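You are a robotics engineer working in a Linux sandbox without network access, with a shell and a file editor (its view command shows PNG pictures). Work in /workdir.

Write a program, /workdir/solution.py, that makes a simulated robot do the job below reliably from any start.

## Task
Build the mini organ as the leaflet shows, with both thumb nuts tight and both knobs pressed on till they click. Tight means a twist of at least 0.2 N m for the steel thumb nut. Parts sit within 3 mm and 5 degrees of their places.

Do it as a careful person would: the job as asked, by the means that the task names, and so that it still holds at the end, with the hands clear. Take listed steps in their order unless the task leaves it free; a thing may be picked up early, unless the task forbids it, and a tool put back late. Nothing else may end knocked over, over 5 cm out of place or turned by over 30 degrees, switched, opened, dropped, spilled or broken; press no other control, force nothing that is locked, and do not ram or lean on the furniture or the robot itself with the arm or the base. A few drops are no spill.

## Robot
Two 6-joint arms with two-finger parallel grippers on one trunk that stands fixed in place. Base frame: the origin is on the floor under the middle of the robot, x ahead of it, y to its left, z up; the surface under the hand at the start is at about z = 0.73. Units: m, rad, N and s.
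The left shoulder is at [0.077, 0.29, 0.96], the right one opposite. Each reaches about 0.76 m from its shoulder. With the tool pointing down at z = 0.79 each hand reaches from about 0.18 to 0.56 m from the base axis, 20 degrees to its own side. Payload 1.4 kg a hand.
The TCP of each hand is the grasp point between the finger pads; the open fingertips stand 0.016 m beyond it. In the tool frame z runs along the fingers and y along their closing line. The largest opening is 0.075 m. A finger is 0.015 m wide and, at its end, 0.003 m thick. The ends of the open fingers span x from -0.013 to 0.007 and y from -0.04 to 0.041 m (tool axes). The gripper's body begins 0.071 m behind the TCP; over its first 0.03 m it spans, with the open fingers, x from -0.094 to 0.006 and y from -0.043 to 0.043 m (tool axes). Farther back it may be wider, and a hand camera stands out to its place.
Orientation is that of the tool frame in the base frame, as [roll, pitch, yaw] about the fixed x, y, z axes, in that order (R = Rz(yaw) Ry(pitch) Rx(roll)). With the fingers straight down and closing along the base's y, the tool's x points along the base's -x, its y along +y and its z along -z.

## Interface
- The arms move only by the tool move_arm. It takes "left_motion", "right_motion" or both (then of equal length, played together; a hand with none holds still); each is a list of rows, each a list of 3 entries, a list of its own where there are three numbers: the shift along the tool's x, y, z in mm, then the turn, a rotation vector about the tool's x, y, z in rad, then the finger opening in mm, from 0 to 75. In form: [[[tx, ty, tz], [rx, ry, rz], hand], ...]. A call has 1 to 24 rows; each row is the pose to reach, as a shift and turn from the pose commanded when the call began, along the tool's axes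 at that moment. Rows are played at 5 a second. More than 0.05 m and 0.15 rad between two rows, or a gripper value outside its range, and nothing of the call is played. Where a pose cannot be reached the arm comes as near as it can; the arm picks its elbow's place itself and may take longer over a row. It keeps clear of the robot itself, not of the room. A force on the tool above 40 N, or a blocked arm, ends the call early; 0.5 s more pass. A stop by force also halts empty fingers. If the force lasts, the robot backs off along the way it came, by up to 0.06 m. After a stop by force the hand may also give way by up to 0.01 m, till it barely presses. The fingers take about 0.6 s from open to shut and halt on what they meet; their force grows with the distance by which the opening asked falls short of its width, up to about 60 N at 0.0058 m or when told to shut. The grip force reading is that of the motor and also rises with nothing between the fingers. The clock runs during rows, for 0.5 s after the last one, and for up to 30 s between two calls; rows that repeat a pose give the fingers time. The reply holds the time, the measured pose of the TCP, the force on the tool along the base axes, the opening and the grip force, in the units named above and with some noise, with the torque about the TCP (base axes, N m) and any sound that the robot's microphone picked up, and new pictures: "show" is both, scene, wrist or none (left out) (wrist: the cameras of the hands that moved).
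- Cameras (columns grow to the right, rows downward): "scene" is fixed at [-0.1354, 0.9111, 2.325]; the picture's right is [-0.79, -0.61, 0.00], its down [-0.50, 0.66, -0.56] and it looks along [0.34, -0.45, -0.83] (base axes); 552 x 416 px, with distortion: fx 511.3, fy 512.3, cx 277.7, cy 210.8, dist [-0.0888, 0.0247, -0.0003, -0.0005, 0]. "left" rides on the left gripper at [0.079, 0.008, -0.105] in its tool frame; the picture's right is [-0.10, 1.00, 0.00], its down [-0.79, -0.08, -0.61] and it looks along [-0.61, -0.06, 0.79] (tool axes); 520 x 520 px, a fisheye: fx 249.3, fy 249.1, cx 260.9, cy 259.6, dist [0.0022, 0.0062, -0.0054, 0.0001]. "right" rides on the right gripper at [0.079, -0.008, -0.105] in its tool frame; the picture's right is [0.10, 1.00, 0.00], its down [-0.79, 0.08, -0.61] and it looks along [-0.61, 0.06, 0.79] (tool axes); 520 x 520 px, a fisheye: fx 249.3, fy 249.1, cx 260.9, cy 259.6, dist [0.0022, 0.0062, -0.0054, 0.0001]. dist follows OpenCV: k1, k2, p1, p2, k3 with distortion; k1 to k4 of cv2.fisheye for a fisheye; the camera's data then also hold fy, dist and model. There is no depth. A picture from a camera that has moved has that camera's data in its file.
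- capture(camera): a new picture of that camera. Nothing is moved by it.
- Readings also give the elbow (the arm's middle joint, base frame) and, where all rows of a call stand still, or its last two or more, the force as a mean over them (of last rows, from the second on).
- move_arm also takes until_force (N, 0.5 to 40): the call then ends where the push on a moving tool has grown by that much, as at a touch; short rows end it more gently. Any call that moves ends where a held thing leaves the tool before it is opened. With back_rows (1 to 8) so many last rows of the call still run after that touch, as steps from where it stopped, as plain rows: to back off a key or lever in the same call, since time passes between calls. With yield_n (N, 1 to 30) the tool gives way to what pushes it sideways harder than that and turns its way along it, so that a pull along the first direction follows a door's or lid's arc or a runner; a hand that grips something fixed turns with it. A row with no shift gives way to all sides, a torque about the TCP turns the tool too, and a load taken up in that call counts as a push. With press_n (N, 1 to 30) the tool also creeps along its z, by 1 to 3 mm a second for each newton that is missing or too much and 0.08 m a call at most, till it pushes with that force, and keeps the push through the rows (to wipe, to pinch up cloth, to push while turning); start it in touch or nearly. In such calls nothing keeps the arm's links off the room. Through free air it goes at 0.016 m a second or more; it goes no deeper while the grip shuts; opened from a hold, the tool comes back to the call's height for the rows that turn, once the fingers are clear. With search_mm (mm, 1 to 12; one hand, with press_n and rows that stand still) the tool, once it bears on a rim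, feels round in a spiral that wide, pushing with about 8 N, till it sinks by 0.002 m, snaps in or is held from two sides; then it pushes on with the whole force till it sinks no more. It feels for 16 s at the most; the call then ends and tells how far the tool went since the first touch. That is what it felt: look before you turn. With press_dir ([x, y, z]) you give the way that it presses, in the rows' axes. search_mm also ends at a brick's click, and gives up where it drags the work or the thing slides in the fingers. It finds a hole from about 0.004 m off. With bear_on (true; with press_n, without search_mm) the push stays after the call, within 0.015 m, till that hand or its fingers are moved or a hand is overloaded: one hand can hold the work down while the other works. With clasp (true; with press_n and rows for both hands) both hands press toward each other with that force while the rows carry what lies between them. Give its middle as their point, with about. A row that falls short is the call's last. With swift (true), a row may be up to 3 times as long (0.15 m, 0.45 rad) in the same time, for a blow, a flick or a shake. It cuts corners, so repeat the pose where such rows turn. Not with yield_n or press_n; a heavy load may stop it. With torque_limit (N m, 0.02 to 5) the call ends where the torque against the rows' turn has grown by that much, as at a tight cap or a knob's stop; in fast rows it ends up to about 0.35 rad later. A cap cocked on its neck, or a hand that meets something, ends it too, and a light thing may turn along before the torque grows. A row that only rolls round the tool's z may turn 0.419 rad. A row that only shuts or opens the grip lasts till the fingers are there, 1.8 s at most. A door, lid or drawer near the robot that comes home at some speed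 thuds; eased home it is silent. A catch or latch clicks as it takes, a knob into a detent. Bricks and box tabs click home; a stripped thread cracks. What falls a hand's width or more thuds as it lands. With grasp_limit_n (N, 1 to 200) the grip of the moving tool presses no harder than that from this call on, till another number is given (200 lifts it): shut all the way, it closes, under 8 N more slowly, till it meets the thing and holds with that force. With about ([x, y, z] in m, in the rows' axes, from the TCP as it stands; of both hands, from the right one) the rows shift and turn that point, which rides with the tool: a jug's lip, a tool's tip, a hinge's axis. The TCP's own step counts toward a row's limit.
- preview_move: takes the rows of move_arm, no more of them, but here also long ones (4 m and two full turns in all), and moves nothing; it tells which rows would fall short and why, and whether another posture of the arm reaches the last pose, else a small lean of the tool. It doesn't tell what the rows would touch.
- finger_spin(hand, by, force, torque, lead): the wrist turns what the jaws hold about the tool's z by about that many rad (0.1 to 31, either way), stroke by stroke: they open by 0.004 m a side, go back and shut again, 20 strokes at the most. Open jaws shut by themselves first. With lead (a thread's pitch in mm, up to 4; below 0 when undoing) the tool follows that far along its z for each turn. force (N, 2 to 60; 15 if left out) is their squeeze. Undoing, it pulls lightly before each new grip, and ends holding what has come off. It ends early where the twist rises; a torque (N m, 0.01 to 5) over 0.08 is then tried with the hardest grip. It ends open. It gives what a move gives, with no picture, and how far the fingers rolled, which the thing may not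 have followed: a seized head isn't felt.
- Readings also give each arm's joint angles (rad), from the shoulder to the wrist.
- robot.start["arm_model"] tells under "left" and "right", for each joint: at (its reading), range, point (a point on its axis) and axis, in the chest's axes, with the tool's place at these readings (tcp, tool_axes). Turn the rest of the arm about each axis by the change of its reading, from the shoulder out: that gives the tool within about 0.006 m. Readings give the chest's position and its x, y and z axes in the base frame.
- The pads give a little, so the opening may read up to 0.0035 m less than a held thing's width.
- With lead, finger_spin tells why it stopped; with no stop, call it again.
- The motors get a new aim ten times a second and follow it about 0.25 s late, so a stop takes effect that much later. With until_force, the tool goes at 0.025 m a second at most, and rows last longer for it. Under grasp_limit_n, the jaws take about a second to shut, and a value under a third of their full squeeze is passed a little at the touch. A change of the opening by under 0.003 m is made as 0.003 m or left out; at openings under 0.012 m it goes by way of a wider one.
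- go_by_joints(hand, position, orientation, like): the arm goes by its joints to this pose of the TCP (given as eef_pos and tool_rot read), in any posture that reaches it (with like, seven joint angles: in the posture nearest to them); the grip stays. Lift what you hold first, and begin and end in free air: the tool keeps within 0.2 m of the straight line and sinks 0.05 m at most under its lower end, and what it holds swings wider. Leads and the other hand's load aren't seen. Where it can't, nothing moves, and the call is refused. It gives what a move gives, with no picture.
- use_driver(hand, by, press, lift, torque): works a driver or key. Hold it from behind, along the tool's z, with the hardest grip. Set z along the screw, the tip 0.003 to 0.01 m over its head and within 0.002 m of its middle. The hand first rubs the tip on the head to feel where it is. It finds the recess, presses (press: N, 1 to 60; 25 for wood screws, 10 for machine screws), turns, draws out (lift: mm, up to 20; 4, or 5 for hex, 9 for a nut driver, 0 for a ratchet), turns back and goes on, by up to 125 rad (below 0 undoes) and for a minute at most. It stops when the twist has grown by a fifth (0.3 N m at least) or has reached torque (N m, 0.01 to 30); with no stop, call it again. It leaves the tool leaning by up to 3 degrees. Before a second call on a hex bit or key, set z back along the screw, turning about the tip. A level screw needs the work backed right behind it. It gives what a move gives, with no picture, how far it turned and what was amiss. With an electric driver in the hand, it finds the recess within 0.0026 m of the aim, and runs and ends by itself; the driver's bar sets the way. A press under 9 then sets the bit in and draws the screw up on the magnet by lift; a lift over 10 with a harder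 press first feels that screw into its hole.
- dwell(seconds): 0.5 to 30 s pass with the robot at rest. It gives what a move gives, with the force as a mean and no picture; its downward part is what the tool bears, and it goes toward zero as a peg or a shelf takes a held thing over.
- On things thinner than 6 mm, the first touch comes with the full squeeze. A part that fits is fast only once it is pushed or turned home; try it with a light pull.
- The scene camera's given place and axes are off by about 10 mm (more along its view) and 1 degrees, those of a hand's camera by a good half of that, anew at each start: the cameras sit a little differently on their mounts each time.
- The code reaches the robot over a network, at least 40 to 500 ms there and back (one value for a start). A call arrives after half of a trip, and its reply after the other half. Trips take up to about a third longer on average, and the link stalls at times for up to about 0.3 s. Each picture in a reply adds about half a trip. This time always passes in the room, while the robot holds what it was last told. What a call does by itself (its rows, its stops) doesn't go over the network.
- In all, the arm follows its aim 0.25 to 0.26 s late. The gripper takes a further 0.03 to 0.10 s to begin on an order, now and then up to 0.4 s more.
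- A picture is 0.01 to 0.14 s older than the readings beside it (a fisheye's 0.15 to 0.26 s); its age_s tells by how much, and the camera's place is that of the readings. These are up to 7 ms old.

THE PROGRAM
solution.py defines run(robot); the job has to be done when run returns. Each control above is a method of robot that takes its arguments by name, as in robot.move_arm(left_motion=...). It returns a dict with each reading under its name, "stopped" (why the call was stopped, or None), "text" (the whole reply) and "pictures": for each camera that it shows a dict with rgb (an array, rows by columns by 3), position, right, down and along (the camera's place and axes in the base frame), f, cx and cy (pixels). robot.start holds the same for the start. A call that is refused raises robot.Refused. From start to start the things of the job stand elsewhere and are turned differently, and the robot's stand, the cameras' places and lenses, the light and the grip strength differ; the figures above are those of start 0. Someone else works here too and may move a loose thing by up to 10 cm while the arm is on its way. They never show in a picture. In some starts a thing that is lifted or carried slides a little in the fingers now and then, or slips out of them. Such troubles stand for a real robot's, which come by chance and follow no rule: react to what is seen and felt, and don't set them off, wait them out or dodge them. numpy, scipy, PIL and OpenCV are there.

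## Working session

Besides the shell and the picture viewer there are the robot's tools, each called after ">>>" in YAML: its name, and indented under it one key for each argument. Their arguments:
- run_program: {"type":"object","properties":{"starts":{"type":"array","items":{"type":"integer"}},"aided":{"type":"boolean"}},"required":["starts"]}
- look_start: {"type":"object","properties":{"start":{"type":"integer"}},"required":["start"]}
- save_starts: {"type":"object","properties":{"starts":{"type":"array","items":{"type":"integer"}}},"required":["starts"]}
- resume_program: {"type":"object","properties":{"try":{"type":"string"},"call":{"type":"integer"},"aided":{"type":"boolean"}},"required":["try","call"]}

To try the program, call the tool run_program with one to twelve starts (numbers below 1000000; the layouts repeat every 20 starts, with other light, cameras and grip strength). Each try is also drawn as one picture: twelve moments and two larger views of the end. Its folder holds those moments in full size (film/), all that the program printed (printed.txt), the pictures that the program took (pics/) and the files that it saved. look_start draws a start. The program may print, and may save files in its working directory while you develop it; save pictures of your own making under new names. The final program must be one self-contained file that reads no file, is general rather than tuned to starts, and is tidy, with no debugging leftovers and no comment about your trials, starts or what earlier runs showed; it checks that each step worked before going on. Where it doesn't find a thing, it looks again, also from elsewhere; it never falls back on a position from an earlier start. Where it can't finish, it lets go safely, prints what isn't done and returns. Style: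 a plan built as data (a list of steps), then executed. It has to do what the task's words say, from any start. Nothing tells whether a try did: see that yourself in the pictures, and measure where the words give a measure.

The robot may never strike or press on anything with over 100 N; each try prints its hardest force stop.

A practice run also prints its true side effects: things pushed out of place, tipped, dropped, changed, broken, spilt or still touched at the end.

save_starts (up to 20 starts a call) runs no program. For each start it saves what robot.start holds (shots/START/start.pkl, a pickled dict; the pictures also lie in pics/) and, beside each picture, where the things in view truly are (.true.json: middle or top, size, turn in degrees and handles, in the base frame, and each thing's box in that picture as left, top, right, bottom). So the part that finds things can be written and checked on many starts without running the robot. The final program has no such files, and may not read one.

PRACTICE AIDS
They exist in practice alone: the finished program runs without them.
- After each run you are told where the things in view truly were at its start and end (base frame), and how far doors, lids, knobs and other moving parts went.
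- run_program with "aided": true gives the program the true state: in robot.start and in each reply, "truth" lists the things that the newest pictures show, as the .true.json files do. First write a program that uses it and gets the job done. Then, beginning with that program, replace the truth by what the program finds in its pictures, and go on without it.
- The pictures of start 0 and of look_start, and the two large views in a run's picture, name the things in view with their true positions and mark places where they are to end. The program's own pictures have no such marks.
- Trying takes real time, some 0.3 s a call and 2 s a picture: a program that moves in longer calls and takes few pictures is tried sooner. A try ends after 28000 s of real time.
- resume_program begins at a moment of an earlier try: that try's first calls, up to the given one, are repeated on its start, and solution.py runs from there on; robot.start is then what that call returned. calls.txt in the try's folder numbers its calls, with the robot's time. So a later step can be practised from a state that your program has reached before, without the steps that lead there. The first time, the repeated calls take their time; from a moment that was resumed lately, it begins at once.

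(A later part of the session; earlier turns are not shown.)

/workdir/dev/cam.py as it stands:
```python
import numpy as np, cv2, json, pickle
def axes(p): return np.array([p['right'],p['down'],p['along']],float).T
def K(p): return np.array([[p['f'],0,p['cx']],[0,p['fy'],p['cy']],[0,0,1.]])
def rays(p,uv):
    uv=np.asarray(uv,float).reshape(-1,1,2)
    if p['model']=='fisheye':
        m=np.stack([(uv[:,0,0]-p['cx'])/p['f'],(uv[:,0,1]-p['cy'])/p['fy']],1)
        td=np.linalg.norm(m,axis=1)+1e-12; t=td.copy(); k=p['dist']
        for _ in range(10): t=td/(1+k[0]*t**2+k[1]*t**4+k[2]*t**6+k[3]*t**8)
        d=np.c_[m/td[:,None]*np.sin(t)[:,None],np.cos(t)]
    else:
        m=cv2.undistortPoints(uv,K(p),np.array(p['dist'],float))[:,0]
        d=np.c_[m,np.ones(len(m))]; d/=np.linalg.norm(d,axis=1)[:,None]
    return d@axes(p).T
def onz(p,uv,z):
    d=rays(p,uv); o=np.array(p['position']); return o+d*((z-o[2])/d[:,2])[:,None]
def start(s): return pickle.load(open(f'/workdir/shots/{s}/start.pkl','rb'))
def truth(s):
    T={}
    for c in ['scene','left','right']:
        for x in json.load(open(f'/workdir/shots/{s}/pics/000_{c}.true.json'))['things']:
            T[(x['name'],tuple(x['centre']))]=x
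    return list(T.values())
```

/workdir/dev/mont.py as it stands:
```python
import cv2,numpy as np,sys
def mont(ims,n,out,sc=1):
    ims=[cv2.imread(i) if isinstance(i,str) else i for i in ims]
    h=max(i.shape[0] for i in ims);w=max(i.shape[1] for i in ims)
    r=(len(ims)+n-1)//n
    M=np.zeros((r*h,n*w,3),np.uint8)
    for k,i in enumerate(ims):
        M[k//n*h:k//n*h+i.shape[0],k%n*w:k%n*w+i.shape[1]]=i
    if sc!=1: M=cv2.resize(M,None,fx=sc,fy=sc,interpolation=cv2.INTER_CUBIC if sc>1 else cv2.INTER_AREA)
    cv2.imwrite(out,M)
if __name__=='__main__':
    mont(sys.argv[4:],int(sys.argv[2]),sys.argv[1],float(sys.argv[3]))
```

```bash
cd /workdir; cat src/80_worker* src/85_handling* 
```

```text
# ---------------------------------------------------------------- looking around

class Watcher:
    """Both arms, and what they know about the scene."""

    # Places to look at on each side, from the case as it is first found: ahead, outward, and the outward yaw.
    SURVEY = [(-60, 40, -20), (-110, 130, -70), (-100, 250, 0), (-90, 390, 50), (70, 390, 10), (70, 250, -30)]

    def __init__(self, robot):
        self.belief = Belief()
        self.scene = Scene(self.belief)
        self.arms = [Arm(robot, self.belief, name) for name in ('left', 'right')]

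    def look(self, arm, target=None, search=False):
        """Learns from a picture. It is searched for all things if asked, and otherwise for those just lost."""
        look, known = Look(self.scene, arm, arm.picture()), len(self.scene.things)
        if arm.finger_views < 6 and arm.gap > WIDE_OPEN - 2:
            look.follow_fingers()
        look.follow_all(target)
        if not self.scene.case:
            look.discover_case()
        if search and self.scene.case:
            self.scene.mat.add(look.view, arm.camera)
            look.discover(PATCHES[1:])
        elif len(self.scene.things) < known:
            look.discover(self.scene.missing())
        return look

    def give_way_to(self, arm):
        for other in self.arms:
            if other is not arm:
                other.park()

    def look_at(self, arm, place, yaw, search=True):
        tool = arm.viewpoint(place, yaw)
        if tool is not None:
            self.give_way_to(arm)
            arm.opening = WIDE_OPEN
            arm.travel(tool, show='wrist')
            self.look(arm, search=search)

    def survey(self):
        for y, x in itertools.product((30, 180, -150), (420, 520, 320)):
            if not self.scene.case:
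                self.look_at(self.arms[y < 0], (x, y), 0, search=False)
        if not self.scene.case:
            raise Stuck('the case is not to be seen')
        middle = self.scene.case.pose[:2, 3]
        for arm in self.arms:
            for ahead, outward, yaw in self.SURVEY:
                self.look_at(arm, middle + (ahead, outward * arm.side), yaw * DEG * arm.side)
        self.scene.surveyed = True
        self.search(self.scene.mat.tour(), lambda: not self.scene.missing())

    def look_down_on(self, place):
        self.look_at(self.arms[int(place[1] < 0)], self.scene.mat.nearest(place), 0)

    def verify(self):
        """Looks again, from elsewhere, at what has only been seen from one place. Of too many, those off the mat go."""
        for thing in self.scene.loose():
            place = self.scene.mat.nearest(thing.pose[:3, 3])
            for aside in ((0, 0, 0), (-80, 0, 0), (0, -80 * np.sign(place[1]), 0)):
                if thing in self.scene.things and not thing.sure:
                    note('verify', thing.kind, thing.pose[:2, 3])
                    self.look_down_on(place + aside)
            if thing in self.scene.things and not thing.sure:
                self.scene.forget(thing)
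        for thing in sorted(self.scene.loose(), key=lambda thing: len(thing.seen_from)):
            if self.scene.mat.inside(thing.pose[:3, 3]) < 0 < sum(map(self.scene.surplus, look_alikes(thing.part))):
                self.scene.forget(thing)

    def search(self, places, found):
        """Looks at one place after the other till the test is met."""
        self.verify()
        for place in places:
            if not found():
                note('search', place, [p.kinds[0] for p in self.scene.missing()])
                self.look_down_on(place)
                self.verify()

    def search_after_loss(self):
        """Looks around the place where a thing was last lost."""
        place, self.scene.last_loss = self.scene.last_loss, None
        if place is not None:
            self.search(place[:2] + [(0, 0), (60, 90), (-60, 90), (-60, -90), (60, -90)], lambda: not self.scene.missing())

    def look_closely(self, thing):
        thing.best_view = 0.
        self.look_down_on(thing.pose[:3, 3])

    def find(self, part):
        """The loose things that are a certain part. If none is known, its look-alikes and then all places are looked at."""
        self.search_after_loss()
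        for thing in sorted(self.scene.loose(), key=lambda thing: thing.best_view):
            if not self.scene.loose(part) and thing.part in look_alikes(part) and self.scene.surplus(thing.part) > 0:
                self.look_closely(thing)
        self.search(self.scene.mat.tour(), lambda: any(len(thing.failed_grasps) != 3 for thing in self.scene.loose(part)))
        if not self.scene.loose(part):
            raise Stuck(f'no {part} is to be seen')
        return self.scene.loose(part)


# ---------------------------------------------------------------- handling things

class Handler(Watcher):
    """Takes things up and puts them down."""

    GRIPS = {'strip': 18, 'board': 40}

    def __init__(self, robot):
        super().__init__(robot)
        self.planner, self.last_move = Planner(self.scene, self.arms), None

    def approach(self, move):
        """Brings the open fingers to both sides of a thing; False if it is not as it was thought to be."""
        arm, thing, planned = move.arm, move.thing, move.thing.pose
        self.give_way_to(arm)
        arm.opening = WIDE_OPEN
        top = apply(planned, thing.shape.corners)[:, 2].max() - apply(planned @ move.taken, (0, 0, FINGER_TIP))[2]
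        near = move.taken @ shift(z=(min(top, 20) + 6) / (planned @ move.taken)[2, 2])
        for way, tool, height in ((arm.travel, move.taken, HOVER), (arm.go, near, 0)):
            way(aloft(thing.pose @ tool, height), show='wrist')
            found, miss = thing in self.look(arm, thing).found, arm.miss(aloft(thing.pose @ tool, height))
            note('pick', thing.kind, found, 'moved', offset(planned, thing.pose) / spread(1, 1), 'miss', miss)
            if not found or length(miss) > 0.2 * height + 13 or (abs(offset(planned, thing.pose)) > spread(10, 12)).any():
                return False
            arm.opening, room = self.planner.opening(thing, thing.pose, move.taken, move.grasp.width)
            if room < 5 and height:
                arm.set_fingers(arm.opening)
        for _ in range(2):
            if abs(arm.miss(thing.pose @ near) @ arm.pose[:3, 1]) > 0.5 * room:
                arm.go(thing.pose @ near @ shift(z=2))
        arm.go(thing.pose @ move.taken, touching=True)
        return length(arm.miss(thing.pose @ move.taken)) < 4

    def pick(self, move):
        """Takes hold of a thing, and tells whether that worked."""
        arm, thing, width = move.arm, move.thing, move.grasp.width
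        if self.approach(move):
            origin = thing.pose
            arm.set_fingers(0, grasp_limit_n=self.GRIPS.get(thing.kind, 55))
            error = offset(arm.pose @ shift(z=FINGER_TIP), thing.pose @ move.taken @ shift(z=FINGER_TIP))
            note('shut', error / spread(1, 1), 'gap %.1f of %.1f' % (arm.gap, width), arm.reply[arm.name + '_grip_force'])
            if -4 < arm.gap - width < 2:
                slid = nudged(shift(z=FINGER_TIP), error * (1, 0, 1, 0, 1, 0)) @ shift(z=-FINGER_TIP)
                doubt = spread((0.4, 0.4, 1), (0.3, 0.3, 0.7)) if thing.kind == 'black key' else spread((0.7, 0.7, 1), 1)
                thing.pass_to(arm, slid @ inverse(move.grasp.tool), doubt)
                self.last_move, thing.failed_grasps = move._replace(place=origin), []
                return True
            arm.set_fingers(max(arm.gap, width) + 7)
            self.belief.loosen(thing, Scene.FLAT)
        note('PICK FAILED', thing.kind)
        arm.rise()
        thing.best_view = 0.
        thing.failed_grasps.append(move.taken)
        if len(thing.failed_grasps) > 5 and thing in self.scene.loose():
            self.scene.forget(thing)
        return False

    def carry(self, move, way, frame, **options):
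        """Moves the held thing to a pose in one of the arm's ways, and looks at it there."""
        arm, thing = move.arm, move.thing
        way(frame @ inverse(self.as_held(move)), show='wrist', **options)
        if arm.gap < move.grasp.width - 5:
            self.scene.forget(thing)
            raise Stuck(f'the {thing.part} has slipped out of the fingers')
        look = self.look(arm)
        note('carry', 'FT'[thing in look.found] + 'FT'[self.scene.case in look.found], offset(inverse(move.grasp.tool), thing.local) / spread(1, 1), *(['at', offset(self.scene.case.pose @ move.seat, thing.pose) / spread(1, 1)] if move.seat is not None else []))
        return look

    @staticmethod
    def slide(move):
        """How the held thing has shifted and turned between the pads."""
        pads = shift(*PADS)
        return offset(pads, move.thing.local @ move.grasp.tool @ pads)

    def as_held(self, move):
        """The thing's pose in the hand, without a wide swing, which setting it down undoes."""
        slide, pads = self.slide(move), shift(*PADS)
        if length(slide[3:]) < 10 * DEG:
            return move.thing.local
        return pads @ shift(*slide[:3]) @ inverse(move.grasp.tool @ pads)

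    def put(self, move):
        """Puts the held thing down on the mat. One that was toppled is let go leaning, and falls upright."""
        arm, thing, place = move.arm, move.thing, move.place @ move.grasp.rest
        self.carry(move, arm.travel, shift(z=45) @ place)
        arm.go(shift(z=-0.8) @ place @ inverse(self.as_held(move)), touching=True)
        resting, righted = arm.pose @ self.as_held(move) @ inverse(move.grasp.rest), move.grasp.outcome != thing.kind
        arm.set_fingers(move.grasp.width + 8 if righted else self.planner.opening(thing, place, move.grasp.tool, move.grasp.width)[0])
        thing.kind, thing.best_view = move.grasp.outcome, 0. if righted else thing.best_view
        thing.pass_to(None, flat(*resting[:2, 3], MAT_TOP, heading(resting)), Scene.FLAT if righted else spread((2, 2, 0.3), (0.3, 0.3, 2)))
        if righted:
            arm.go(arm.pose @ shift(z=-30))
        arm.rise(show='wrist')
        self.look(arm)

    def free_hands(self):
        """Puts down what is still held, and raises both hands."""
        move = self.last_move
        if move and move.thing.parent is move.arm and move.thing in self.scene.things:
            if move.thing is self.scene.case:
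                self.leave_case(move)
            else:
                self.put(self.planner.plan_put([move._replace(cost=0)], [], []) or move)
        for arm in self.arms:
            if arm.pose[2, 3] < TRAVEL_HEIGHT - 15:
                arm.set_fingers(arm.gap + 6)
                arm.rise()

    def rake(self, move):
        arm, thing = move.arm, move.thing
        self.give_way_to(arm)
        arm.opening = WIDE_OPEN
        arm.travel(aloft(thing.pose @ move.taken, HOVER), show='wrist')
        if thing in self.look(arm, thing).found:
            step = (move.place - thing.pose)[:2, 3]
            arm.go(thing.pose @ move.taken, touching=True)
            arm.go(shift(*step + 12 * unit(step)) @ thing.pose @ move.taken, pace=15, touching=True)
            thing.pass_to(None, move.place, spread((6, 6, 0.3), (0.3, 0.3, 5)))
            arm.go(shift(*-6 * unit(step), 25) @ arm.pose)
            self.look_at(arm, move.place[:2, 3], 0)

    def pull(self, move):
        """Draws the case over the mat."""
        arm, case = move.arm, move.thing
        goal = move.place @ inverse(case.local)
        arm.go(goal, push=4 * unit((goal - arm.pose)[:3, 3]), pace=12)
        note('pulled', arm.miss(goal), offset(goal, arm.pose)[3:] / DEG, arm.reply[arm.name + '_contact_force'])
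        arm.go(shift(*arm.miss(goal)[:2]) @ goal, touching=True)
        self.leave_case(move)

    def leave_case(self, move):
        arm, case = move.arm, move.thing
        case.pass_to(None, flat(*case.pose[:2, 3], MAT_TOP, heading(case.pose)), spread((5, 5, 0.2), (0.1, 0.1, 4)))
        arm.set_fingers(move.grasp.width + 10)
        arm.rise()
        self.look_at(arm, case.pose[:2, 3] - (40, 0), 0, search=False)
        note('case at', case.pose[:3, 3], heading(case.pose) / DEG)
```

```bash
cd /workdir; cat src/88_building* src/90_plan*; cat dev/x7.py dev/build.sh dev/st.sh dev/n.sh
```

```text
# ---------------------------------------------------------------- building

class Builder(Handler):
    """Fits the parts into the case."""

    # How far over its seat a part first meets the pins that guide it, and where these enter it.
    ENTRIES = {'board': (7, [(0, 66, 0), (0, -66, 0)]), 'strip': (3.5, [(0, 85, 0), (0, -85, 0)]),
               **dict.fromkeys(WHITE_KEYS, (21, [(58.1, 0, 0), (-51.9, 0, 0)])), 'black key': (21, [(34.7, 0, 0), (-46, 0, 0)]),
               'cover': (23, [(0, STUD_Y, 0), (0, -STUD_Y, 0)]), 'nut': (8, [(0, 0, 0)]), 'knob': (9.5, [(0, 0, 0)])}
    # Where a part is aimed, from its seat, each time that it has not gone on.
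    AIMS = np.array([(0, 0), (0, 0), (-2, 1), (2, -1)])
    ZIGZAG = np.array([(7 * (-1) ** (number // 2), y) for number, y in enumerate(np.linspace(-3.5, 3.5, 21))])
    SEATED = spread((0.5, 0.5, 1.5), 0.7)
    # The height at which a nut meets its thread, the opening that clears it, and the twist aimed at (N m).
    THREAD, AROUND_NUT, TIGHT = 5., 38., 0.38

    def clear_way(self, thing, place):
        """Puts aside all that lies between a thing and a place, the largest first, and tells whether that worked."""
        for _ in range(14):
            self.search_after_loss()
            others = sorted(self.planner.in_the_way(thing, place), key=lambda other: -other.shape.radius)
            move = next(filter(None, (self.choose([other], None, [self.planner.swept(thing, place)]) for other in others)), None)
            if not move:
                return not others
            if self.pick(move):
                self.put(move)
        return False

    def bring_near(self):
        """Draws the case to where both hands can work on it from above, if there is room for that."""
        place = self.planner.handy_place()
        note('handy', place[:2, 3], 'from', self.scene.case.pose[:2, 3])
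        for _ in range(3):
            if length((place - self.scene.case.pose)[:2, 3]) > 9 and self.clear_way(self.scene.case, place):
                move = self.planner.plan_pull(place)
                if move and self.pick(move):
                    self.pull(move)

    def choose(self, things, seat, reserved=()):
        move = None
        for thing in things:
            move = self.planner.plan(thing, seat, reserved, move.cost if move else np.inf) or move
        note('PLAN', move and (move.thing.kind, move.thing.pose[:2, 3].round().tolist(), move.arm.name, 'cost %.1f' % move.cost, apply(move.grasp.tool, (0, 0, 16)).round().tolist(), 'pitch %.0f' % (np.arcsin(-move.grasp.tool[2, 0]) / DEG), move.place is not None and move.place[:2, 3].round().tolist()))
        return move

    def fetch(self, part, seat):
        """Takes up a part so that it can be seated, and tells how. One out of reach is looked at, then raked nearer."""
        looked = False
        for _ in range(10):
            things = self.find(part)
            move = self.choose(things, seat)
            if not move and not looked:
                self.look_closely(things[0])
                looked = True
            elif not move:
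                move = self.planner.plan_rake(things[0])
                note('RAKE', move and move.place[:2, 3])
                if not move or not self.clear_way(move.thing, move.place):
                    self.search(self.scene.mat.tour(), lambda: self.scene.loose(part) != things)
                    raise Stuck(f'the {part} cannot be reached')
                self.rake(move)
            elif self.pick(move):
                if move.place is None:
                    return move
                self.put(move)
        raise Stuck(f'the {part} could not be taken up')

    def over_seat(self, move, height, aim=(0, 0)):
        return self.scene.case.pose @ shift(*aim, height) @ move.seat

    def misfit(self, move):
        """Where the thing's holes are, from their places on the seat, along the axes of the case."""
        return apply(inverse(self.scene.case.pose) @ move.thing.pose - move.seat, self.ENTRIES[move.thing.kind][1])

    def bring_over(self, part, seat):
        """Fetches a part and holds it well over its seat."""
        move = self.fetch(part, seat)
        look = self.carry(move, move.arm.travel, self.over_seat(move, self.ENTRIES[part][0] + 28))
        if move.thing not in look.found or length(self.misfit(move)[0, :2]) > 20:
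            look = self.carry(move, move.arm.travel, self.over_seat(move, self.ENTRIES[part][0] + 28, (-20, 0)))
        if (abs(self.slide(move)) > spread((12, 5, 7), 10)).any():
            raise Stuck(f'the {part} has slid in the fingers')
        return move

    def set_on(self, move, goes_on):
        """Lines the held thing up just over its pins, and tries one aim after the other till it goes on.

        The strip is always rubbed in, since its rails are too low to tell surely whether it rests on them.
        """
        kind = move.thing.kind
        for number, aim in enumerate(self.AIMS):
            for height in (4, 3, 2.5):
                self.carry(move, move.arm.go, self.over_seat(move, self.ENTRIES[kind][0] + height, aim))
                if abs(self.misfit(move)[:, :2] - aim).max() < 1.1:
                    break
            if goes_on(move, aim) and kind != 'strip':
                return
            note('RUB', kind, self.misfit(move).ravel())
            self.rub(move, aim + self.ZIGZAG * (-1) ** number)
            if goes_on(move, aim):
                return
            note('NOT ON', kind, self.misfit(move).ravel())
            move.arm.go(shift(z=self.ENTRIES[kind][0] + 7 - self.misfit(move)[:, 2].mean()) @ move.arm.pose, touching=True)
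        raise Stuck(f'the {kind} does not go on')

    def rub(self, move, aims):
        """Rubs the held thing lightly over the tips of its pins, so that it drops on where they meet its holes."""
        thing, height = move.thing, self.misfit(move)[:, 2].mean()
        touch = apply(thing.local, self.ENTRIES[thing.kind][1][0] if thing.kind in KEYS else (0, 0, 0))
        move.arm.sweep([self.over_seat(move, height, aim) @ inverse(thing.local) for aim in aims], -1.1 * UP, touch)
        self.belief.loosen(self.scene.case, spread((1.5, 1.5, 0), (0, 0, 0.7)))

    def lower(self, move, aim):
        """Lowers the held thing onto its pins, as far as the fingers have room, and tells whether it went down."""
        entry = self.ENTRIES[move.thing.kind][0]
        held = move.grasp._replace(tool=inverse(move.thing.local))
        drop = min(self.planner.drop(move.thing, move.seat, held, np.arange(0, entry / 2, 1.5)), entry / 2)
        for height in [entry - 7] * (entry > 15) + [drop - 1]:
            self.carry(move, move.arm.go, self.over_seat(move, height, aim), touching=True)
            if self.misfit(move)[:, 2].max() > max(1.15 * height + 3, np.clip(entry - 3.5, 2, 6)):
                return False
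        return True

    def let_go(self, move):
        move.thing.pass_to(self.scene.case, move.seat, self.SEATED)
        move.arm.set_fingers(move.grasp.width + 4)

    def off_seat(self, move):
        """Raises the hand, and tells how far from its seat the thing is seen; endless if it is plainly not there."""
        move.arm.rise(show='wrist')
        look = self.look(move.arm, move.thing)
        match = look.matches.get(move.thing)
        note('SEATED', move.thing.kind, move.thing in look.found, offset(move.seat, move.thing.local) / spread(1, 1))
        if match and match.shown > 0.5 and match.paint < 0.2 and match.edges < 0.45:
            return np.inf
        return abs(self.misfit(move) * (1, 1, 0.4 if move.thing.kind == 'strip' else 1)).max()

    def press(self, move, force):
        """Presses on top of a thing that has been let go, with the fingers shut."""
        arm, tool = move.arm, self.over_seat(move, 0) @ move.grasp.tool
        tips = apply(move.grasp.tool, (0, 0, FINGER_TIP))
        depth = 60 * (1 - move.thing.shape.entries(tips + 60 * UP, tips[None]).min().clip(0, 1))
        arm.set_fingers(0)
        arm.go(shift(z=depth + 16) @ tool)
        for push in (0, force, 0):
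            arm.go(shift(z=depth) @ tool, push=-push * UP, touching=True)
        move.thing.pass_to(self.scene.case, move.seat, self.SEATED)

    def confirm(self, move):
        """Checks that a thing is on its seat. If it is not, it counts as loose again."""
        distance, thing = self.off_seat(move), move.thing
        if distance > 5:
            thing.pass_to(None, thing.pose, spread(2, 2))
            if np.isinf(distance):
                self.scene.forget(thing)
            raise Stuck(f'the {thing.kind} is not on its seat')

    def insert(self, part, seat):
        move = self.bring_over(part, seat)
        self.set_on(move, self.lower)
        self.let_go(move)
        if self.off_seat(move) > 2.5:
            self.press(move, 4)
            self.confirm(move)
        move.thing.pass_to(self.scene.case, shift(z=(move.seat - move.thing.local)[2, 3]) @ move.thing.local, spread(0.4, 0.3))

    def click(self, move, aim):
        """Lowers the held knob onto its shaft and presses, and tells whether it has clicked."""
        arm = move.arm
        arm.sounds = ''
        if self.lower(move, aim):
            tool = shift(z=-1) @ arm.pose
            for force in (18, 27):
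                if 'snap' not in arm.sounds:
                    arm.go(tool, push=-force * UP)
                    note('pushed', arm.reply[arm.name + '_contact_force'], arm.sounds)
            arm.go(tool, touching=True)
        return 'snap' in arm.sounds

    def press_on(self, seat):
        move = self.bring_over('knob', seat)
        self.set_on(move, self.click)
        self.let_go(move)
        move.arm.rise()

    def set_nut_on(self, seat):
        """Sets a nut on the start of its thread. It first touches the cover, to learn at what height it hangs."""
        move = self.bring_over('nut', seat)
        arm, beside = move.arm, (0, -24 * np.sign(seat[1, 3]))

        def touch(height, aim):
            arm.go(self.over_seat(move, height, aim) @ inverse(move.thing.local), touching=True)
            self.carry(move, arm.go, self.over_seat(move, height, aim), push=-2.5 * UP)
            note('touch', (inverse(self.scene.case.pose) @ arm.pose)[2, 3], arm.reply[arm.name + '_contact_force'])
            return (inverse(self.scene.case.pose) @ arm.pose)[2, 3]

        def meets_thread(_, wanted):
            aim = wanted - (0.5, 0)
            for number in range(3):
                if number:
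                    aim = aim + 0.6 * (wanted - self.misfit(move)[0, :2]).clip(-2, 2)
                    arm.go(self.over_seat(move, 11, aim) @ inverse(move.thing.local), touching=True)
                height = touch(self.THREAD, aim) - level
                if length(self.misfit(move)[0, :2]) > 6:
                    return False
                if height < self.THREAD - 2.2:
                    move.thing.kind = UPTURNED['nut']
                    self.last_move = self.last_move._replace(grasp=move.grasp._replace(outcome=UPTURNED['nut']))
                    raise Stuck('the nut is upside down')
                if height < self.THREAD + 2.2:
                    return True
            return False

        self.carry(move, arm.go, self.over_seat(move, 11, beside))
        level = touch(0, beside)
        link = carrier(inverse(move.thing.pose)) @ (move.thing.sway() - self.scene.case.sway())
        self.belief.observe(link[2:3], -self.misfit(move)[:, 2], np.array([0.3]))
        arm.go(shift(z=13) @ arm.pose)
        self.set_on(move, meets_thread)
        move.thing.pass_to(self.scene.case, shift(z=self.THREAD) @ seat, spread((0.3, 0.3, 1), 0.5))
        arm.go(arm.pose, touching=True)
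        arm.set_fingers(self.AROUND_NUT)
        return move.thing

    def screw_on(self, seat):
        """Puts a nut on its stud, unless one is there, and turns it down stroke by stroke till it is tight."""
        there = [thing for thing in self.scene.things if thing.parent is self.scene.case and thing.kind == 'nut'
                 and length((thing.local - seat)[:2, 3]) < 10]
        nut = there[0] if there else self.set_nut_on(seat)

        def tool_at(yaw, height=0.):
            return flat(*(self.scene.case.pose @ seat)[:3, 3], yaw) @ shift(z=height + 4 + FINGER_TIP) @ pointing(0, 0) @ shift(1.5)

        strokes = self.planner.plan_strokes(tool_at)
        if not strokes:
            raise Stuck('the nut cannot be reached for turning')
        arm, first, last = strokes
        note('STROKES', arm.name, first, last)
        if length(arm.miss(tool_at(first))) > 20 or lean(arm.pose) < 172 * DEG:
            self.give_way_to(arm)
            arm.opening = self.AROUND_NUT
            arm.travel(tool_at(first, 30), show='wrist')
            self.look(arm, nut)
            arm.go(tool_at(first, 18))
        height = self.THREAD
        for _ in range(int(60 / (first - last)) + 6):
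            now = (first + last) / 2 + wrapped(heading(arm.pose) + np.pi - (first + last) / 2)
            arm.opening = self.AROUND_NUT
            arm.sweep([tool_at(yaw, 0.6 * height + 1) for yaw in steps_between(now, first, 0.3)], show='wrist')
            height = self.nut_height(arm, nut, seat)
            arm.opening = 0
            if height > (first - last) / (2 * np.pi) + 0.65:
                arm.sweep([tool_at(yaw, 0.6 * height - 0.5) for yaw in steps_between(first, last, 0.3)], grasp_limit_n=15)
                note('stroke', 'twist %.2f gap %.1f' % (arm.twist, arm.gap), arm.miss(tool_at(last, 0.6 * height - 0.5)))
            elif self.tighten(arm, tool_at, first, last):
                arm.set_fingers(self.AROUND_NUT)
                arm.rise(show='wrist')
                self.look(arm, nut)
                return
        raise Stuck('the nut does not get tight')

    def nut_height(self, arm, nut, seat):
        """How far over its seat a nut stands on its stud."""
        for lift in (20, 40, 0):
            self.belief.loosen(nut, spread((0, 0, 1), 0))
            if nut in self.look(arm, nut).found and length((nut.local - seat)[:2, 3]) < 4:
                note('NUT', (nut.local - seat)[:3, 3], self.scene.case.pose[:2, 3], heading(self.scene.case.pose) / DEG)
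                return float(np.clip((nut.local - seat)[2, 3], 0, self.THREAD + 1))
            note('NUT not seen')
            arm.go(shift(z=lift) @ arm.pose, show='wrist')
        self.scene.forget(nut)
        raise Stuck('the nut has come off its stud')

    def tighten(self, arm, tool_at, first, last):
        """Turns slowly, with a hard grip and pressing the case down, and tells whether the twist got high enough."""
        push = -7 * UP
        arm.sweep([tool_at(first)], push=push, grasp_limit_n=55)
        free = arm.sweep([tool_at(yaw) for yaw in steps_between(first, max(first - 2.1, last + 0.6), 0.1)], push=push, torque_limit=0.2)
        note('slow', free, 'twist %.2f gap %.1f' % (arm.twist, arm.gap), arm.reply[arm.name + '_contact_force'])
        stop = heading(arm.pose) + np.pi
        for number in range(0 if free and arm.twist < 0.12 else 9):
            arm.sweep([tool_at(stop - 0.07 * (number + 1))], push=push)
            note('lean', 'twist %.2f gap %.1f' % (arm.twist, arm.gap), 'turned %.2f' % wrapped(stop - heading(arm.pose) - np.pi))
            if arm.twist > self.TIGHT or number > 1 and arm.twist < 0.1:
                break
        tight = arm.twist > self.TIGHT - 0.07 and arm.gap > 20
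        arm.sweep([tool_at(heading(arm.pose) + np.pi)])
        return tight


# ---------------------------------------------------------------- the plan

Step = namedtuple('Step', 'name action arguments')
ATTEMPTS = 4


def make_plan():
    """The steps of the leaflet, in its order."""
    notes = ['low C', 'D', 'E', 'F', 'G', 'A', 'B', 'high C']
    whites = {'C/F key': (0, 3), 'D/G/A key': (1, 4, 5), 'E/B key': (2, 6), 'high C key': (7,)}
    sides = (('left', 1), ('right', -1))
    return [
        Step('find the parts', Builder.survey, ()),
        Step('draw the case within reach', Builder.bring_near, ()),
        Step('lay the board in', Builder.insert, ('board', shift(SHAFT_X, 0, 16.2))),
        Step('lay the contact strip in', Builder.insert, ('strip', shift(-29, 0, 12))),
        Step('draw the case on, now that there is more room', Builder.bring_near, ()),
        *(Step(f'put the {notes[number]} key on its pins', Builder.insert, (part, shift(-14.1, WHITE_PLACES[number], 20)))
          for part, numbers in whites.items() for number in numbers),
        *(Step(f'put black key {number} on its pins', Builder.insert, ('black key', shift(9.3, y, 20)))
          for number, y in enumerate(BLACK_PLACES, 1)),
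        Step('put the cover on', Builder.insert, ('cover', shift(STUD_X, 0, 42.8))),
        *(Step(f'screw the {name} thumb nut tight', Builder.screw_on, (shift(STUD_X, side * STUD_Y, 54.8),)) for name, side in sides),
        *(Step(f'press the {name} knob on', Builder.press_on, (shift(SHAFT_X + 0.8, side * SHAFT_Y, 56.6),)) for name, side in sides),
    ]


def attempt(robot, builder, step):
    """Tries a step a few times, each time with free hands, and tells whether it got done."""
    for _ in range(ATTEMPTS):
        try:
            builder.free_hands()
            step.action(builder, *step.arguments)
            return True
        except (Stuck, robot.Refused) as trouble:
            note('STUCK', trouble)
            print(f'Trouble with "{step.name}": {trouble}')
    return False


def run(robot):
    builder, plan = Builder(robot), make_plan()
    while plan and attempt(robot, builder, plan[0]):
        plan.pop(0)
    attempt(robot, builder, Step('take the hands away', Builder.give_way_to, (None,)))
    print('Not done: ' + '; '.join(step.name for step in plan) if plan else 'The organ is built.')
T_MAX = 2500
_attempt = attempt
def attempt(robot, builder, step):
    note('STEP', step.name)
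    if robot.t > T_MAX and 'hands' not in step.name: return False
    ok = _attempt(robot, builder, step); snap(builder)
    if not ok: print('FAILED', step.name); note('FAILED', step.name)
    return True
ATTEMPTS = 4
_rng = np.random.default_rng(START)
DROPS = {'black key': 55, ['nut', 'knob', 'nut'][(START + 1) % 3]: 65, ['D/G/A key', 'board', 'strip', 'E/B key'][START % 4]: [55, 0, 0, 0][START % 4]}
_bring = Builder.fetch
def _fetch(w, part, seat):
    move = _bring(w, part, seat)
    if part in DROPS and w.scene.mat.inside(move.arm.pose[:3, 3]) > 55:
        arm, tilt = move.arm, DROPS[part] * DEG
        tools = [aloft(arm.pose, h) @ shift(z=10) @ turn(x=s * tilt) @ shift(z=-10) for s in (1, -1) for h in [_rng.uniform(45, 60) if tilt else _rng.uniform(60, 100)]]
        tool = min(tools, key=lambda t: arm.strain(t)[0] + 99 * (w.planner.room(t, 50, w.planner.others(move.thing)) < 3))
        if np.isfinite(arm.strain(tool)[0]) and w.planner.room(tool, 50, w.planner.others(move.thing)) > 3:
            del DROPS[part]; note('DROP', part, tool[:3, 3])
            arm.go(pose(tool[:3, 3], arm.pose), tool); arm.set_fingers(move.grasp.width + 40); arm.go(shift(z=25) @ tool); arm.set_fingers(0)
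            w.carry(move, arm.go, move.thing.pose)
    return move
Builder.fetch = _fetch
def upset(w, part):
    rec = Look.reconsider; Look.reconsider = lambda *a: None
    try:
        t = min(w.find(part), key=lambda t: abs(t.pose[0, 3] - 380)); t.kind = UPTURNED[part]
        for _ in range(6):
            if t not in w.scene.things:
                t = next((t for t in w.scene.loose(part) if t.kind.endswith('side')), None)
                if not t: break
                t.local = t.local @ turn(z=np.pi)
            if t.kind == part: break
            move = w.choose([t], None)
            if move and w.pick(move): w.put(move)
    except Stuck as e: note('upset stuck', e)
    finally: Look.reconsider = rec
_plan = make_plan
def make_plan():
    plan = _plan()
    if START % 3 == 0: plan.insert(-4, Step('upset nut', upset, ('nut',)))
    if START % 3 == 1: plan.insert(-2, Step('upset knob', upset, ('knob',)))
    return plan
def experiment(r): _run(r)
#!/bin/bash
# usage: build.sh [experiment file]
cd /workdir
if [ -z "$1" ]; then cat src/[0-9]*.py | grep -v '^ *note(' > solution.py; else cat src/[0-9]*.py dev/rec.py dev/$1 > solution.py; fi
python -m py_compile solution.py && rm -rf __pycache__ && wc -l solution.py
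#!/bin/bash
# st.sh run 'step words' : notes of one step
./n.sh $1 | awk -v k="$2" '/STEP/{p=index($0,k)>0} p'
#!/bin/bash
# usage: n.sh run from to
awk -v a=${2:-0} -v b=${3:-99999} '($1+0>=a && $1+0<=b) || $1+0==0' /workdir/runs/$1/notes.txt | sed 's/  */ /g; s/\[ /[/g; s/ \]/]/g; s/| .*_eef_pos.*//; s/-0\. /0 /g; s/\. / /g; s/True/T/g; s/False/F/g; s/\(\.[0-9]\)[0-9]\{4,\}/\1/g' | cut -c1-${W:-190}
```

```bash
cd /workdir/dev; sed -n 55,78p ../src/70_grasps.py; W=130 ./n.sh 017_start86 0 60 | head -70; ls ../runs/017_start86 ../runs/017_start86/pics | head -50
```

```text
        across = frame[:3, :3] @ closing
        tool = shift(*apply(frame, point)) @ pointing(np.arctan2(-across[0], across[1]) + yaw * DEG, pitch * DEG) @ shift(z=depth - FINGER_TIP)
        yield Grasp(tool, width, 5 + abs(pitch) / 50, np.eye(4), kind)
        for angle in leans:
            rest = turn(*unit(rotvec(fall)) * angle * DEG) @ inverse(turn(z=yaw % 180 * DEG) @ fall)
            rest = shift(z=-apply(rest, SHAPES[kind].corners)[:, 2].min()) @ rest
            if apply(rest @ tool, gripper_shape(round(width)).corners)[:, 2].min() > 1:
                yield Grasp(tool, width, (pitch / 50) ** 2 + (np.pi - lean(rest @ tool)) ** 2 + angle / 60, rest, turned)


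@lru_cache(maxsize=None)
def grasps(kind):
    return list(toppled_grasps(kind) if kind in TOPPLED else upright_grasps(kind))


def askew(grasp, yaw, roll):
    """The tool's pose for taking a thing at a slant, which the closing fingers then straighten."""
    tips = shift(*apply(grasp.tool, (0, 0, FINGER_TIP)))
    lift = shift(z=max((grasp.width / 2 + 6) * abs(roll) * DEG + 0.8 - tips[2, 3], 0))
    return lift @ tips @ turn(z=yaw * DEG) @ turn(*np.cross(grasp.tool[:3, 1], UP) * roll * DEG) @ inverse(tips) @ grasp.tool


def rolled(tool):
    """Whether one finger stands higher than the other, so that it may miss a flat thing or hold it cocked."""
 0 0 STEP find the parts
 2 5 things + ['case'] - []
 3 10 things + ['C/F key', 'C/F key', 'D/G/A key', 'D/G/A key', 'strip', 'board'] - []
 4 14 things + ['D/G/A key', 'knob'] - []
 5 20 things + ['E/B key', 'nut'] - []
 6 25 things + ['high C key'] - []
 7 29 things + ['E/B key'] - []
 10 43 things + [] - ['strip']
 11 48 things + ['high C key'] - []
 12 53 things + ['E/B key'] - ['high C key']
 13 58 things + ['cover'] - []
 15 65 things + [] - ['E/B key']
 15 65 search [550.2 327.6 738.] ['strip', 'black key', 'black key', 'nut']
 17 72 search [397.6 329.5 738.] ['strip', 'black key', 'black key', 'nut']
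 18 76 things + ['nut on its side'] - []
 18 76 verify nut on its side [260.4 374.4]
 19 81 things + ['black key'] - []
 19 81 search [244.9 331.3 738.] ['strip', 'black key', 'black key', 'nut']
 20 85 verify black key [567 392.4]
 21 90 search [541.3 -409.3 738.] ['strip', 'black key', 'black key', 'nut']
 23 98 search [388.7 -407.5 738.] ['strip', 'black key', 'black key', 'nut']
 24 103 things + ['nut on its side', 'nut on its side'] - []
 24 103 verify nut on its side [279.2 -168.8]
 25 109 things + ['nut'] - ['nut on its side', 'nut on its side']
 25 109 search [236.1 -405.6 738.] ['strip', 'black key', 'black key']
 26 116 things + ['nut on its side'] - ['nut']
 26 116 verify nut on its side [272.2 -17.2]
 27 121 things + [] - ['C/F key', 'knob', 'nut on its side']
 27 121 search [548 143.4 738.] ['C/F key', 'strip', 'black key', 'black key', 'nut']
 29 135 search [242.7 147.1 738.] ['C/F key', 'strip', 'black key', 'black key', 'nut']
 30 138 things + ['C/F key', 'strip', 'knob'] - []
 30 138 verify C/F key [308.3 97.6]
 31 142 things + ['black key'] - []
 31 142 search [543.6 -225.1 738.] ['black key', 'black key', 'nut']
 33 155 verify black key [322.4 -251.2]
 34 159 things + ['nut on its side', 'knob on its side'] - ['strip', 'black key']
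 34 159 search [238.3 -221.4 738.] ['strip', 'black key', 'black key']
 35 166 search [545.8 -40.8 738.] ['strip', 'black key', 'black key']
 36 171 search [240.5 -37.2 738.] ['strip', 'black key', 'black key']
 37 175 things + [] - ['knob']
 37 175 search [395.4 145.2 738.] ['strip', 'black key', 'black key', 'nut']
 39 187 things + ['strip', 'knob'] - ['nut on its side']
 39 187 verify strip [276.1 -84.9]
 41 197 things + [] - ['strip']
 41 197 verify knob [313.8 193.]
 43 206 things + ['strip'] - []
 43 206 search [390.9 -223.2 738.] ['black key', 'black key', 'nut']
 45 217 things + ['nut on its side'] - ['strip']
 45 217 verify nut on its side [279.4 -14.6]
 46 221 things + [] - ['knob', 'nut on its side']
 46 221 search [393.1 -39 738.] ['strip', 'black key', 'black key', 'nut']
 47 228 things + ['nut on its side'] - []
 47 228 verify nut on its side [281.2 -5.]
 48 236 things + [] - ['nut on its side']
 48 236 STEP draw the case within reach
 48 236 handy [351.6 -86.5] from [431.6 -86.5]
 48 236 search [314 192.9] ['strip', 'black key', 'black key', 'nut']
 50 247 things + ['strip', 'knob'] - []
 50 247 verify strip [276.6 -85.]
 52 257 things + [] - ['strip']
 52 257 verify knob [314.5 192.5]
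 54 266 things + ['strip'] - []
 54 266 verify knob [314.3 192.6]
 55 272 search [374 282.9] ['black key', 'black key', 'nut']
 56 276 search [254 282.9] ['black key', 'black key', 'nut']
 57 280 things + ['nut on its side'] - []
 57 280 verify nut on its side [260.5 371.9]
 58 284 search [254 102.9] ['black key', 'black key']
 59 288 things + ['black key'] - []
 59 288 verify black key [322.4 -252.2]
../runs/017_start86:
calls.txt
film
film.png
notes.txt
pics
printed.txt
rec.pkl
snap_0048.pkl
snap_0144.pkl
snap_0166.pkl
snap_0291.pkl
snap_0303.pkl
snap_0315.pkl
snap_0340.pkl
snap_0364.pkl
snap_0389.pkl
snap_0413.pkl
snap_0437.pkl
snap_0473.pkl
snap_0586.pkl
snap_0717.pkl
snap_0718.pkl
solution.py

../runs/017_start86/pics:
000_left.json
000_left.png
000_right.json
000_right.png
000_scene.json
000_scene.png
002_left.json
002_left.png
004_left.json
004_left.png
005_left.json
005_left.png
007_left.json
007_left.png
009_left.json
009_left.png
011_left.json
011_left.png
012_left.json
012_left.png
016_right.json
016_right.png
017_right.json
017_right.png
```

```bash
cd /workdir/dev; cat core.py t4.py rec.py v.py
```

```text
import os
os.environ.setdefault('OPENBLAS_NUM_THREADS','1')
import glob,time,sys,pickle
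for _f in sorted(glob.glob('/workdir/'+os.environ.get('SRC','src')+'/[0-9]*.py')): exec(compile(open(_f).read(),_f,'exec'))
from lg import load,pic,show
from mont import mont
import cam
np.set_printoptions(precision=2,suppress=True,linewidth=200)
def draw(picture,matches,sc=2,crop=(0,360),xc=(0,520),label='',gamma=.75):
    im=cv2.resize(np.ascontiguousarray((255*(picture['rgb'][...,::-1]/255.)**gamma).astype(np.uint8)),None,fx=sc,fy=sc,interpolation=cv2.INTER_CUBIC)
    for m in matches:
        if not len(m.index): continue
        uv=m.search_lines()[0]; hits=getattr(m,'hits',np.zeros(len(uv)))
        for q,hh in zip(uv,hits):
            cv2.circle(im,tuple(np.round(((q+.5)*sc-.5)*8).astype(int)),7,(0,255,0) if hh>.5 else (255,0,255),-1,cv2.LINE_AA,3)
    im=np.ascontiguousarray(im[int(crop[0]*sc):int(crop[1]*sc),int(xc[0]*sc):int(xc[1]*sc)][::-1,::-1]); cv2.putText(im,label,(3,14),0,.5,(0,255,255),1)
    return im
PC=dict(mat=(60,110,60),table=(120,190,220),brown=(30,60,110),orange=(0,140,255),felt=(160,60,200),red=(0,0,255),green=(0,255,0),blue=(255,120,0),white=(255,255,255),steel=(255,255,0),black=(90,0,90))
def classes(v,crop=(0,360)):
    im=sum(v.chances[k][...,None]*np.array(c) for k,c in PC.items()).clip(0,255).astype(np.uint8)
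    return np.ascontiguousarray(im[crop[0]:crop[1]][::-1,::-1])
def records(run):
    f=open(glob.glob('/workdir/runs/%s/rec.pkl'%run)[0],'rb');out=[]
    while True:
        try: out.append(pickle.load(f))
        except Exception: return out
def undo(d): return dict(d,pictures={k:dict(v,rgb=cv2.imdecode(v['rgb'],1)) for k,v in d['pictures'].items()})
class Replay:
    class Refused(Exception): pass
    def __init__(s,run,n=0):
        s.calls=[r for r in records(run) if r[0]=='call'];s.start=undo(s.calls[0][4]);s.n=n
    def __getattr__(s,name):
        def call(**kw):
            s.n+=1;return undo(s.calls[s.n][4])
        return call
def note(*a): print(*a)
def topmap(sc,s=None,k=2.):
    im=np.full((int(620/k),int(1150/k),3),255,np.uint8);o=sc.case.pose[:3,3] if sc.case else np.array([400,0,0])
    P=lambda p:np.round(np.c_[(575-p[:,1]+o[1])/k,(320-p[:,0]+o[0])/k]).astype(np.int32)
    cv2.polylines(im,[P(apply(sc.mat.frame,[(a*sc.mat.half[0],b*sc.mat.half[1],0) for a,b in((1,1),(1,-1),(-1,-1),(-1,1))]))],True,(0,120,0))
    for t in sc.things:
        for so in t.shape.solids:
            col={'white':(180,180,180),'hole':(0,0,255),None:(100,100,100),'grey':(255,255,0),'black':(0,0,0)}.get(so.paint) or PC[so.paint]
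            cv2.fillConvexPoly(im,cv2.convexHull(P(apply(t.pose,so.corners))),col)
        if lean(t.pose)>.06: cv2.putText(im,'%d'%(lean(t.pose)/DEG),tuple(P(t.pose[None,:3,3])[0].tolist()),0,.4,(255,0,255))
    for c in (aligned_truth(sc,s) if s is not None else []): cv2.circle(im,tuple(P(c['f'][None,:3,3])[0].tolist()),3,(255,0,0),1)
    cv2.putText(im,str(s),(4,14),0,.5,(0,0,0));return im
def aligned_truth(sc,s):
    T=cam.truth(s%20)
    for t in T: t['f']=flat(*np.array(t['centre'])*1000,(t['yaw']+90)*DEG)
    c=[t for t in T if 'case' in t['name']][0];A=flat(*sc.case.pose[:2,3],769,heading(sc.case.pose))@inverse(c['f'])
    for t in T: t['f']=A@t['f']
    return T
from core import *
def istrue(sc,s,t):
    T=aligned_truth(sc,s);c=apply(t.pose,(t.shape.low+t.shape.high)/2);d=[length(c-x['f'][:3,3]) for x in T];j=int(np.argmin(d))
    if d[j]>14 or t.kind in ROUND: return None
    dy=wrapped(heading(t.pose)-heading(T[j]['f']))/DEG
    if t.kind in('strip','board'): dy=(dy+90)%180-90
    return j,d[j],dy,T[j]['tilt']
def replay(run,s,verbose):
    R=Replay(run);w=Watcher(R);sc=w.scene;t0=time.time();ims=[]
    for c in R.calls[1:]:
        d=undo(c[4]);a=w.arms['right_motion' in c[3]];a.take_reply(d)
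        if not d['pictures']: continue
        if c[1]>int(os.environ.get("UPTO",999)): break
        sc.surveyed=c[1]>15;before=list(sc.things);k=w.look(a,search=bool(sc.case))
        for t in sc.things:
            if t not in before and verbose and t in k.matches:
                m=k.matches[t];tr=istrue(sc,s,t)
                if verbose(t,tr):
                    u,v=k.view.project(apply(m.pose,(t.shape.low+t.shape.high)/2));r=28 if t.kind in ROUND else 70;u=np.clip(u,r,520-r);v=np.clip(v,r,520-r)
                    im=draw(k.view.lens,[m],sc=75/r,crop=(v-r,v+r),xc=(u-r,u+r),label='%d.%d %s t%d'%(s,c[1],t.kind[:4],lean(t.pose)/DEG))
                    cv2.putText(im,'%d %d %d %d %d'%(m.edges*100,m.paint*100,m.clear*100,m.holes*100,m.ends*100 if t.kind.endswith('key') else length(m.eye)),(1,145),0,.4,(0,255,255));ims.append(im)
    txt='';used=set();T=aligned_truth(sc,s)
    for t in sc.things:
        tr=istrue(sc,s,t)
        if tr:
            used.add(tr[0])
            if tr[1]>8 or abs(tr[2])>4 or abs(lean(t.pose)/DEG-tr[3])>5: txt+=' [%s off %.1f yaw %.0f tilt %.0f/%d]'%(t.kind,tr[1],tr[2],lean(t.pose)/DEG,tr[3])
        elif t.kind not in('cover',*ROUND): txt+=' (%s %d %d t%d)'%(t.kind[:5],*t.pose[:2,3],lean(t.pose)/DEG)
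    print(s,''.join(str(sum(t.kind==k for t in sc.things)) for k in SHAPES),'%.0fs'%(time.time()-t0),txt,'miss',[(T[j]['name'][6:11],T[j]['centre'][:2],T[j]['tilt']) for j in range(len(T)) if j not in used],'unsure',[(t.kind,*t.pose[:2,3].round().tolist()) for t in sc.things if not t.sure],flush=True)
    return topmap(sc,s,2.5),ims
def job(run): return replay(run,int(run.split('start')[1]),V)
if __name__=='__main__':
    import multiprocessing as mp
    cv2.setNumThreads(1)
    V=eval('lambda t,tr:'+sys.argv[1]);runs=[os.path.basename(r) for p in sys.argv[2:] for r in sorted(glob.glob('/workdir/runs/'+p))]
    res=mp.Pool(2).map(job,runs,1);mont([r[0] for r in res],4,'v/b.png');ims=[i for r in res for i in r[1]]
    if ims: mont(ims[:84],12,'v/a.png')

# ================= development recorder
import os as _os, pickle as _pk, time as _time, traceback as _tb
np.set_printoptions(precision=1, suppress=True, linewidth=200)
cv2.setNumThreads(1)
try:
    import ctypes as _ct
        for _n in ('scipy_openblas_set_num_threads64_', 'scipy_openblas_set_num_threads', 'openblas_set_num_threads'):
            if hasattr(_ct.CDLL(_l), _n): getattr(_ct.CDLL(_l), _n)(1)
except Exception: pass
class Rec:
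    me = None
    def __init__(s, robot):
        s.r, s.start, s.Refused, s.n, s.t, s.picn = robot, robot.start, robot.Refused, 0, robot.start.get('t', 0), {'left': 0, 'right': 0}
        s.f = open('rec.pkl', 'wb'); s.txt = open('notes.txt', 'w'); Rec.me = s; s.put('start', {}, robot.start)
    def put(s, name, kw, d):
        d = dict(d); pics = d.get('pictures') or {}
        for k in pics: s.picn[k] = s.n
        d['pictures'] = {k: dict(v, rgb=cv2.imencode('.png', v['rgb'])[1]) for k, v in pics.items()}
        s.t = d.get('t', s.t); _pk.dump(('call', s.n, name, kw, d), s.f); s.f.flush()
        if d.get('stopped') or 'as far as' in d.get('text', ''): note('STOP', name, d.get('stopped'), d['text'][:200].replace('\n', ' | '))
        for line in d.get('text', '').split('\n'):
            if 'heard' in line: note('SOUND', line[:150])
    def __getattr__(s, name):
        if name.startswith('__'): raise AttributeError(name)
        def call(**kw):
            d = getattr(s.r, name)(**kw); s.n += 1; s.put(name, kw, d); return d
        return call
def note(*a):
    if Rec.me: print('%3d %5.0f' % (Rec.me.n, Rec.me.t), *a, file=Rec.me.txt, flush=True)
    else: print(*a)
class _P(_pk.Pickler):
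    def persistent_id(s, o):
        if o is Rec.me and o is not None: return ('robot',)
        if isinstance(o, type) and globals().get(o.__name__) is o: return ('cls', o.__name__)
def unsnap(path, robot):
    class U(_pk.Unpickler):
        def persistent_load(s, p): return robot if p[0] == 'robot' else globals()[p[1]]
    return U(open(path, 'rb')).load()
def snap(w, extra=None):
    with open('snap_%04d.pkl' % Rec.me.n, 'wb') as f: _P(f).dump((w, extra))
_look = Watcher.look
def _look2(self, arm, *a, **k):
    t0 = _time.process_time(); before = list(self.scene.things); look = _look(self, arm, *a, **k)
    ms = [dict(kind=t.kind, parent=getattr(t.parent, 'kind', t.parent and 'hand'), ok=look.believable(t.kind, m), pose=m.pose, step=m.step, uv=m.search_lines()[0] if len(m.index) else [], hits=getattr(m, 'hits', []),
               sc=[m.edges, m.paint, m.clear, m.holes, m.shown, m.surprise]) for t, m in look.matches.items()]
    if before != self.scene.things: note('things +', [t.kind for t in self.scene.things if t not in before], '-', [t.kind for t in before if t not in self.scene.things])
    if Rec.me: _pk.dump(('look', Rec.me.picn[arm.name], arm.name, ms, dict(camera=arm.camera, tool=arm.pose, gap=arm.gap, errors=arm.errors.copy(), things=[(t.kind, t.pose, getattr(t.parent, 'kind', t.parent and 'hand')) for t in self.scene.things], cpu=_time.process_time() - t0)), Rec.me.f)
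    return look
Watcher.look = _look2
START = int((_os.getcwd().split('start') + ['0'])[1].split('_')[0] or 0)
_run = run
def run(robot):
    r = Rec(robot)
    try: experiment(r)
    except Exception: note(_tb.format_exc()); print(_tb.format_exc()[-400:])
    note('end cpu', _time.process_time()); r.f.close(); print('calls', r.n, 't', r.t, 'cpu %.0f' % _time.process_time())
"""v.py [-s scale] [-c y0,y1,x0,x1] [-n cols] [-r] run:n,n,n ...  pictures with their matches"""
import sys,pickle,glob,cv2,numpy as np
from mont import mont
a=sys.argv[1:];sc=1;crop=(20,400,60,460);cols=4;raw=False;gamma=.75
def records(run):
    f=open(glob.glob('/workdir/runs/%s/rec.pkl'%run)[0],'rb');out=[]
    while True:
        try: out.append(pickle.load(f))
        except Exception: return out
while a[0][0]=='-':
    o=a.pop(0)
    if o=='-s': sc=float(a.pop(0))
    if o=='-c': crop=tuple(map(int,a.pop(0).split(',')))
    if o=='-n': cols=int(a.pop(0))
    if o=='-g': gamma=float(a.pop(0))
    if o=='-r': raw=True
ims=[]
for x in a:
    run,ns=x.split(':');R=records(run.replace('.','_start'))
    for n in map(int,ns.split(',')):
        c=[r for r in R if r[0]=='call' and r[1]>=n and r[4]['pictures']][0];n=c[1]
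        for k,p in c[4]['pictures'].items():
            rgb=cv2.imdecode(p['rgb'],1);im=cv2.resize((255*(rgb[...,::-1]/255.)**gamma).astype(np.uint8),None,fx=sc,fy=sc,interpolation=cv2.INTER_CUBIC)
            for r in R:
                if r[0]=='look' and r[1]==n and not raw:
                    print(run,n,[(m['kind'][:4],m['parent'],' '.join('%.2f'%v for v in m['sc'])) for m in r[3] if m['parent'] or m['kind']=='case' or not m['ok']])
                    for m in r[3]:
                        for q,h in zip(m['uv'],m['hits']): cv2.circle(im,tuple(np.round(((q+.5)*sc-.5)*8).astype(int)),5,((0,255,0) if m['ok'] else (0,255,255)) if h>.5 else (255,0,255),-1,cv2.LINE_AA,3)
            if k!='scene': im=np.ascontiguousarray(im[int(crop[0]*sc):int(crop[1]*sc),int(crop[2]*sc):int(crop[3]*sc)][::-1,::-1])
            cv2.putText(im,'%s:%d'%(run,n),(3,14),0,.5,(0,255,255),1);ims.append(im)
mont(ims,cols,'v/a.png')
```

```bash
cd /workdir/dev; python v.py -s 0.9 -n 4 -c 0,440,20,500 017.86:3,4,9,10,11,12,13,41
```

```text
017.86 3 [('case', None, '0.74 0.83 0.98 0.50 0.84 1.40')]
017.86 4 [('case', None, '0.76 0.78 0.98 0.50 0.70 1.09')]
017.86 10 [('case', None, '0.63 0.78 0.96 0.50 0.77 1.10'), ('stri', None, '0.97 0.08 1.00 0.50 1.00 1.38'), ('C/F ', None, '0.87 0.31 0.95 1.00 1.00 1.43'), ('D/G/', None, '0.83 0.27 0.95 1.00 1.00 1.04'), ('D/G/', None, '0.70 0.40 0.90 0.50 0.40 0.93')]
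017.86 10 [('case', None, '0.63 0.78 0.96 0.50 0.77 1.10'), ('stri', None, '0.97 0.08 1.00 0.50 1.00 1.38'), ('C/F ', None, '0.87 0.31 0.95 1.00 1.00 1.43'), ('D/G/', None, '0.83 0.27 0.95 1.00 1.00 1.04'), ('D/G/', None, '0.70 0.40 0.90 0.50 0.40 0.93')]
017.86 11 [('case', None, '0.64 0.73 0.93 0.50 0.73 2.14')]
017.86 12 [('case', None, '0.67 0.75 0.90 0.50 0.82 0.78')]
017.86 13 []
017.86 41 [('case', None, '0.70 0.76 0.94 0.50 0.70 0.47'), ('stri', None, '0.74 0.09 1.00 0.50 0.89 1.02'), ('C/F ', None, '0.81 0.30 0.95 1.00 1.00 1.25'), ('D/G/', None, '0.83 0.29 0.95 1.00 1.00 0.62'), ('knob', None, '0.82 0.20 0.95 0.50 1.00 2.17')]
```

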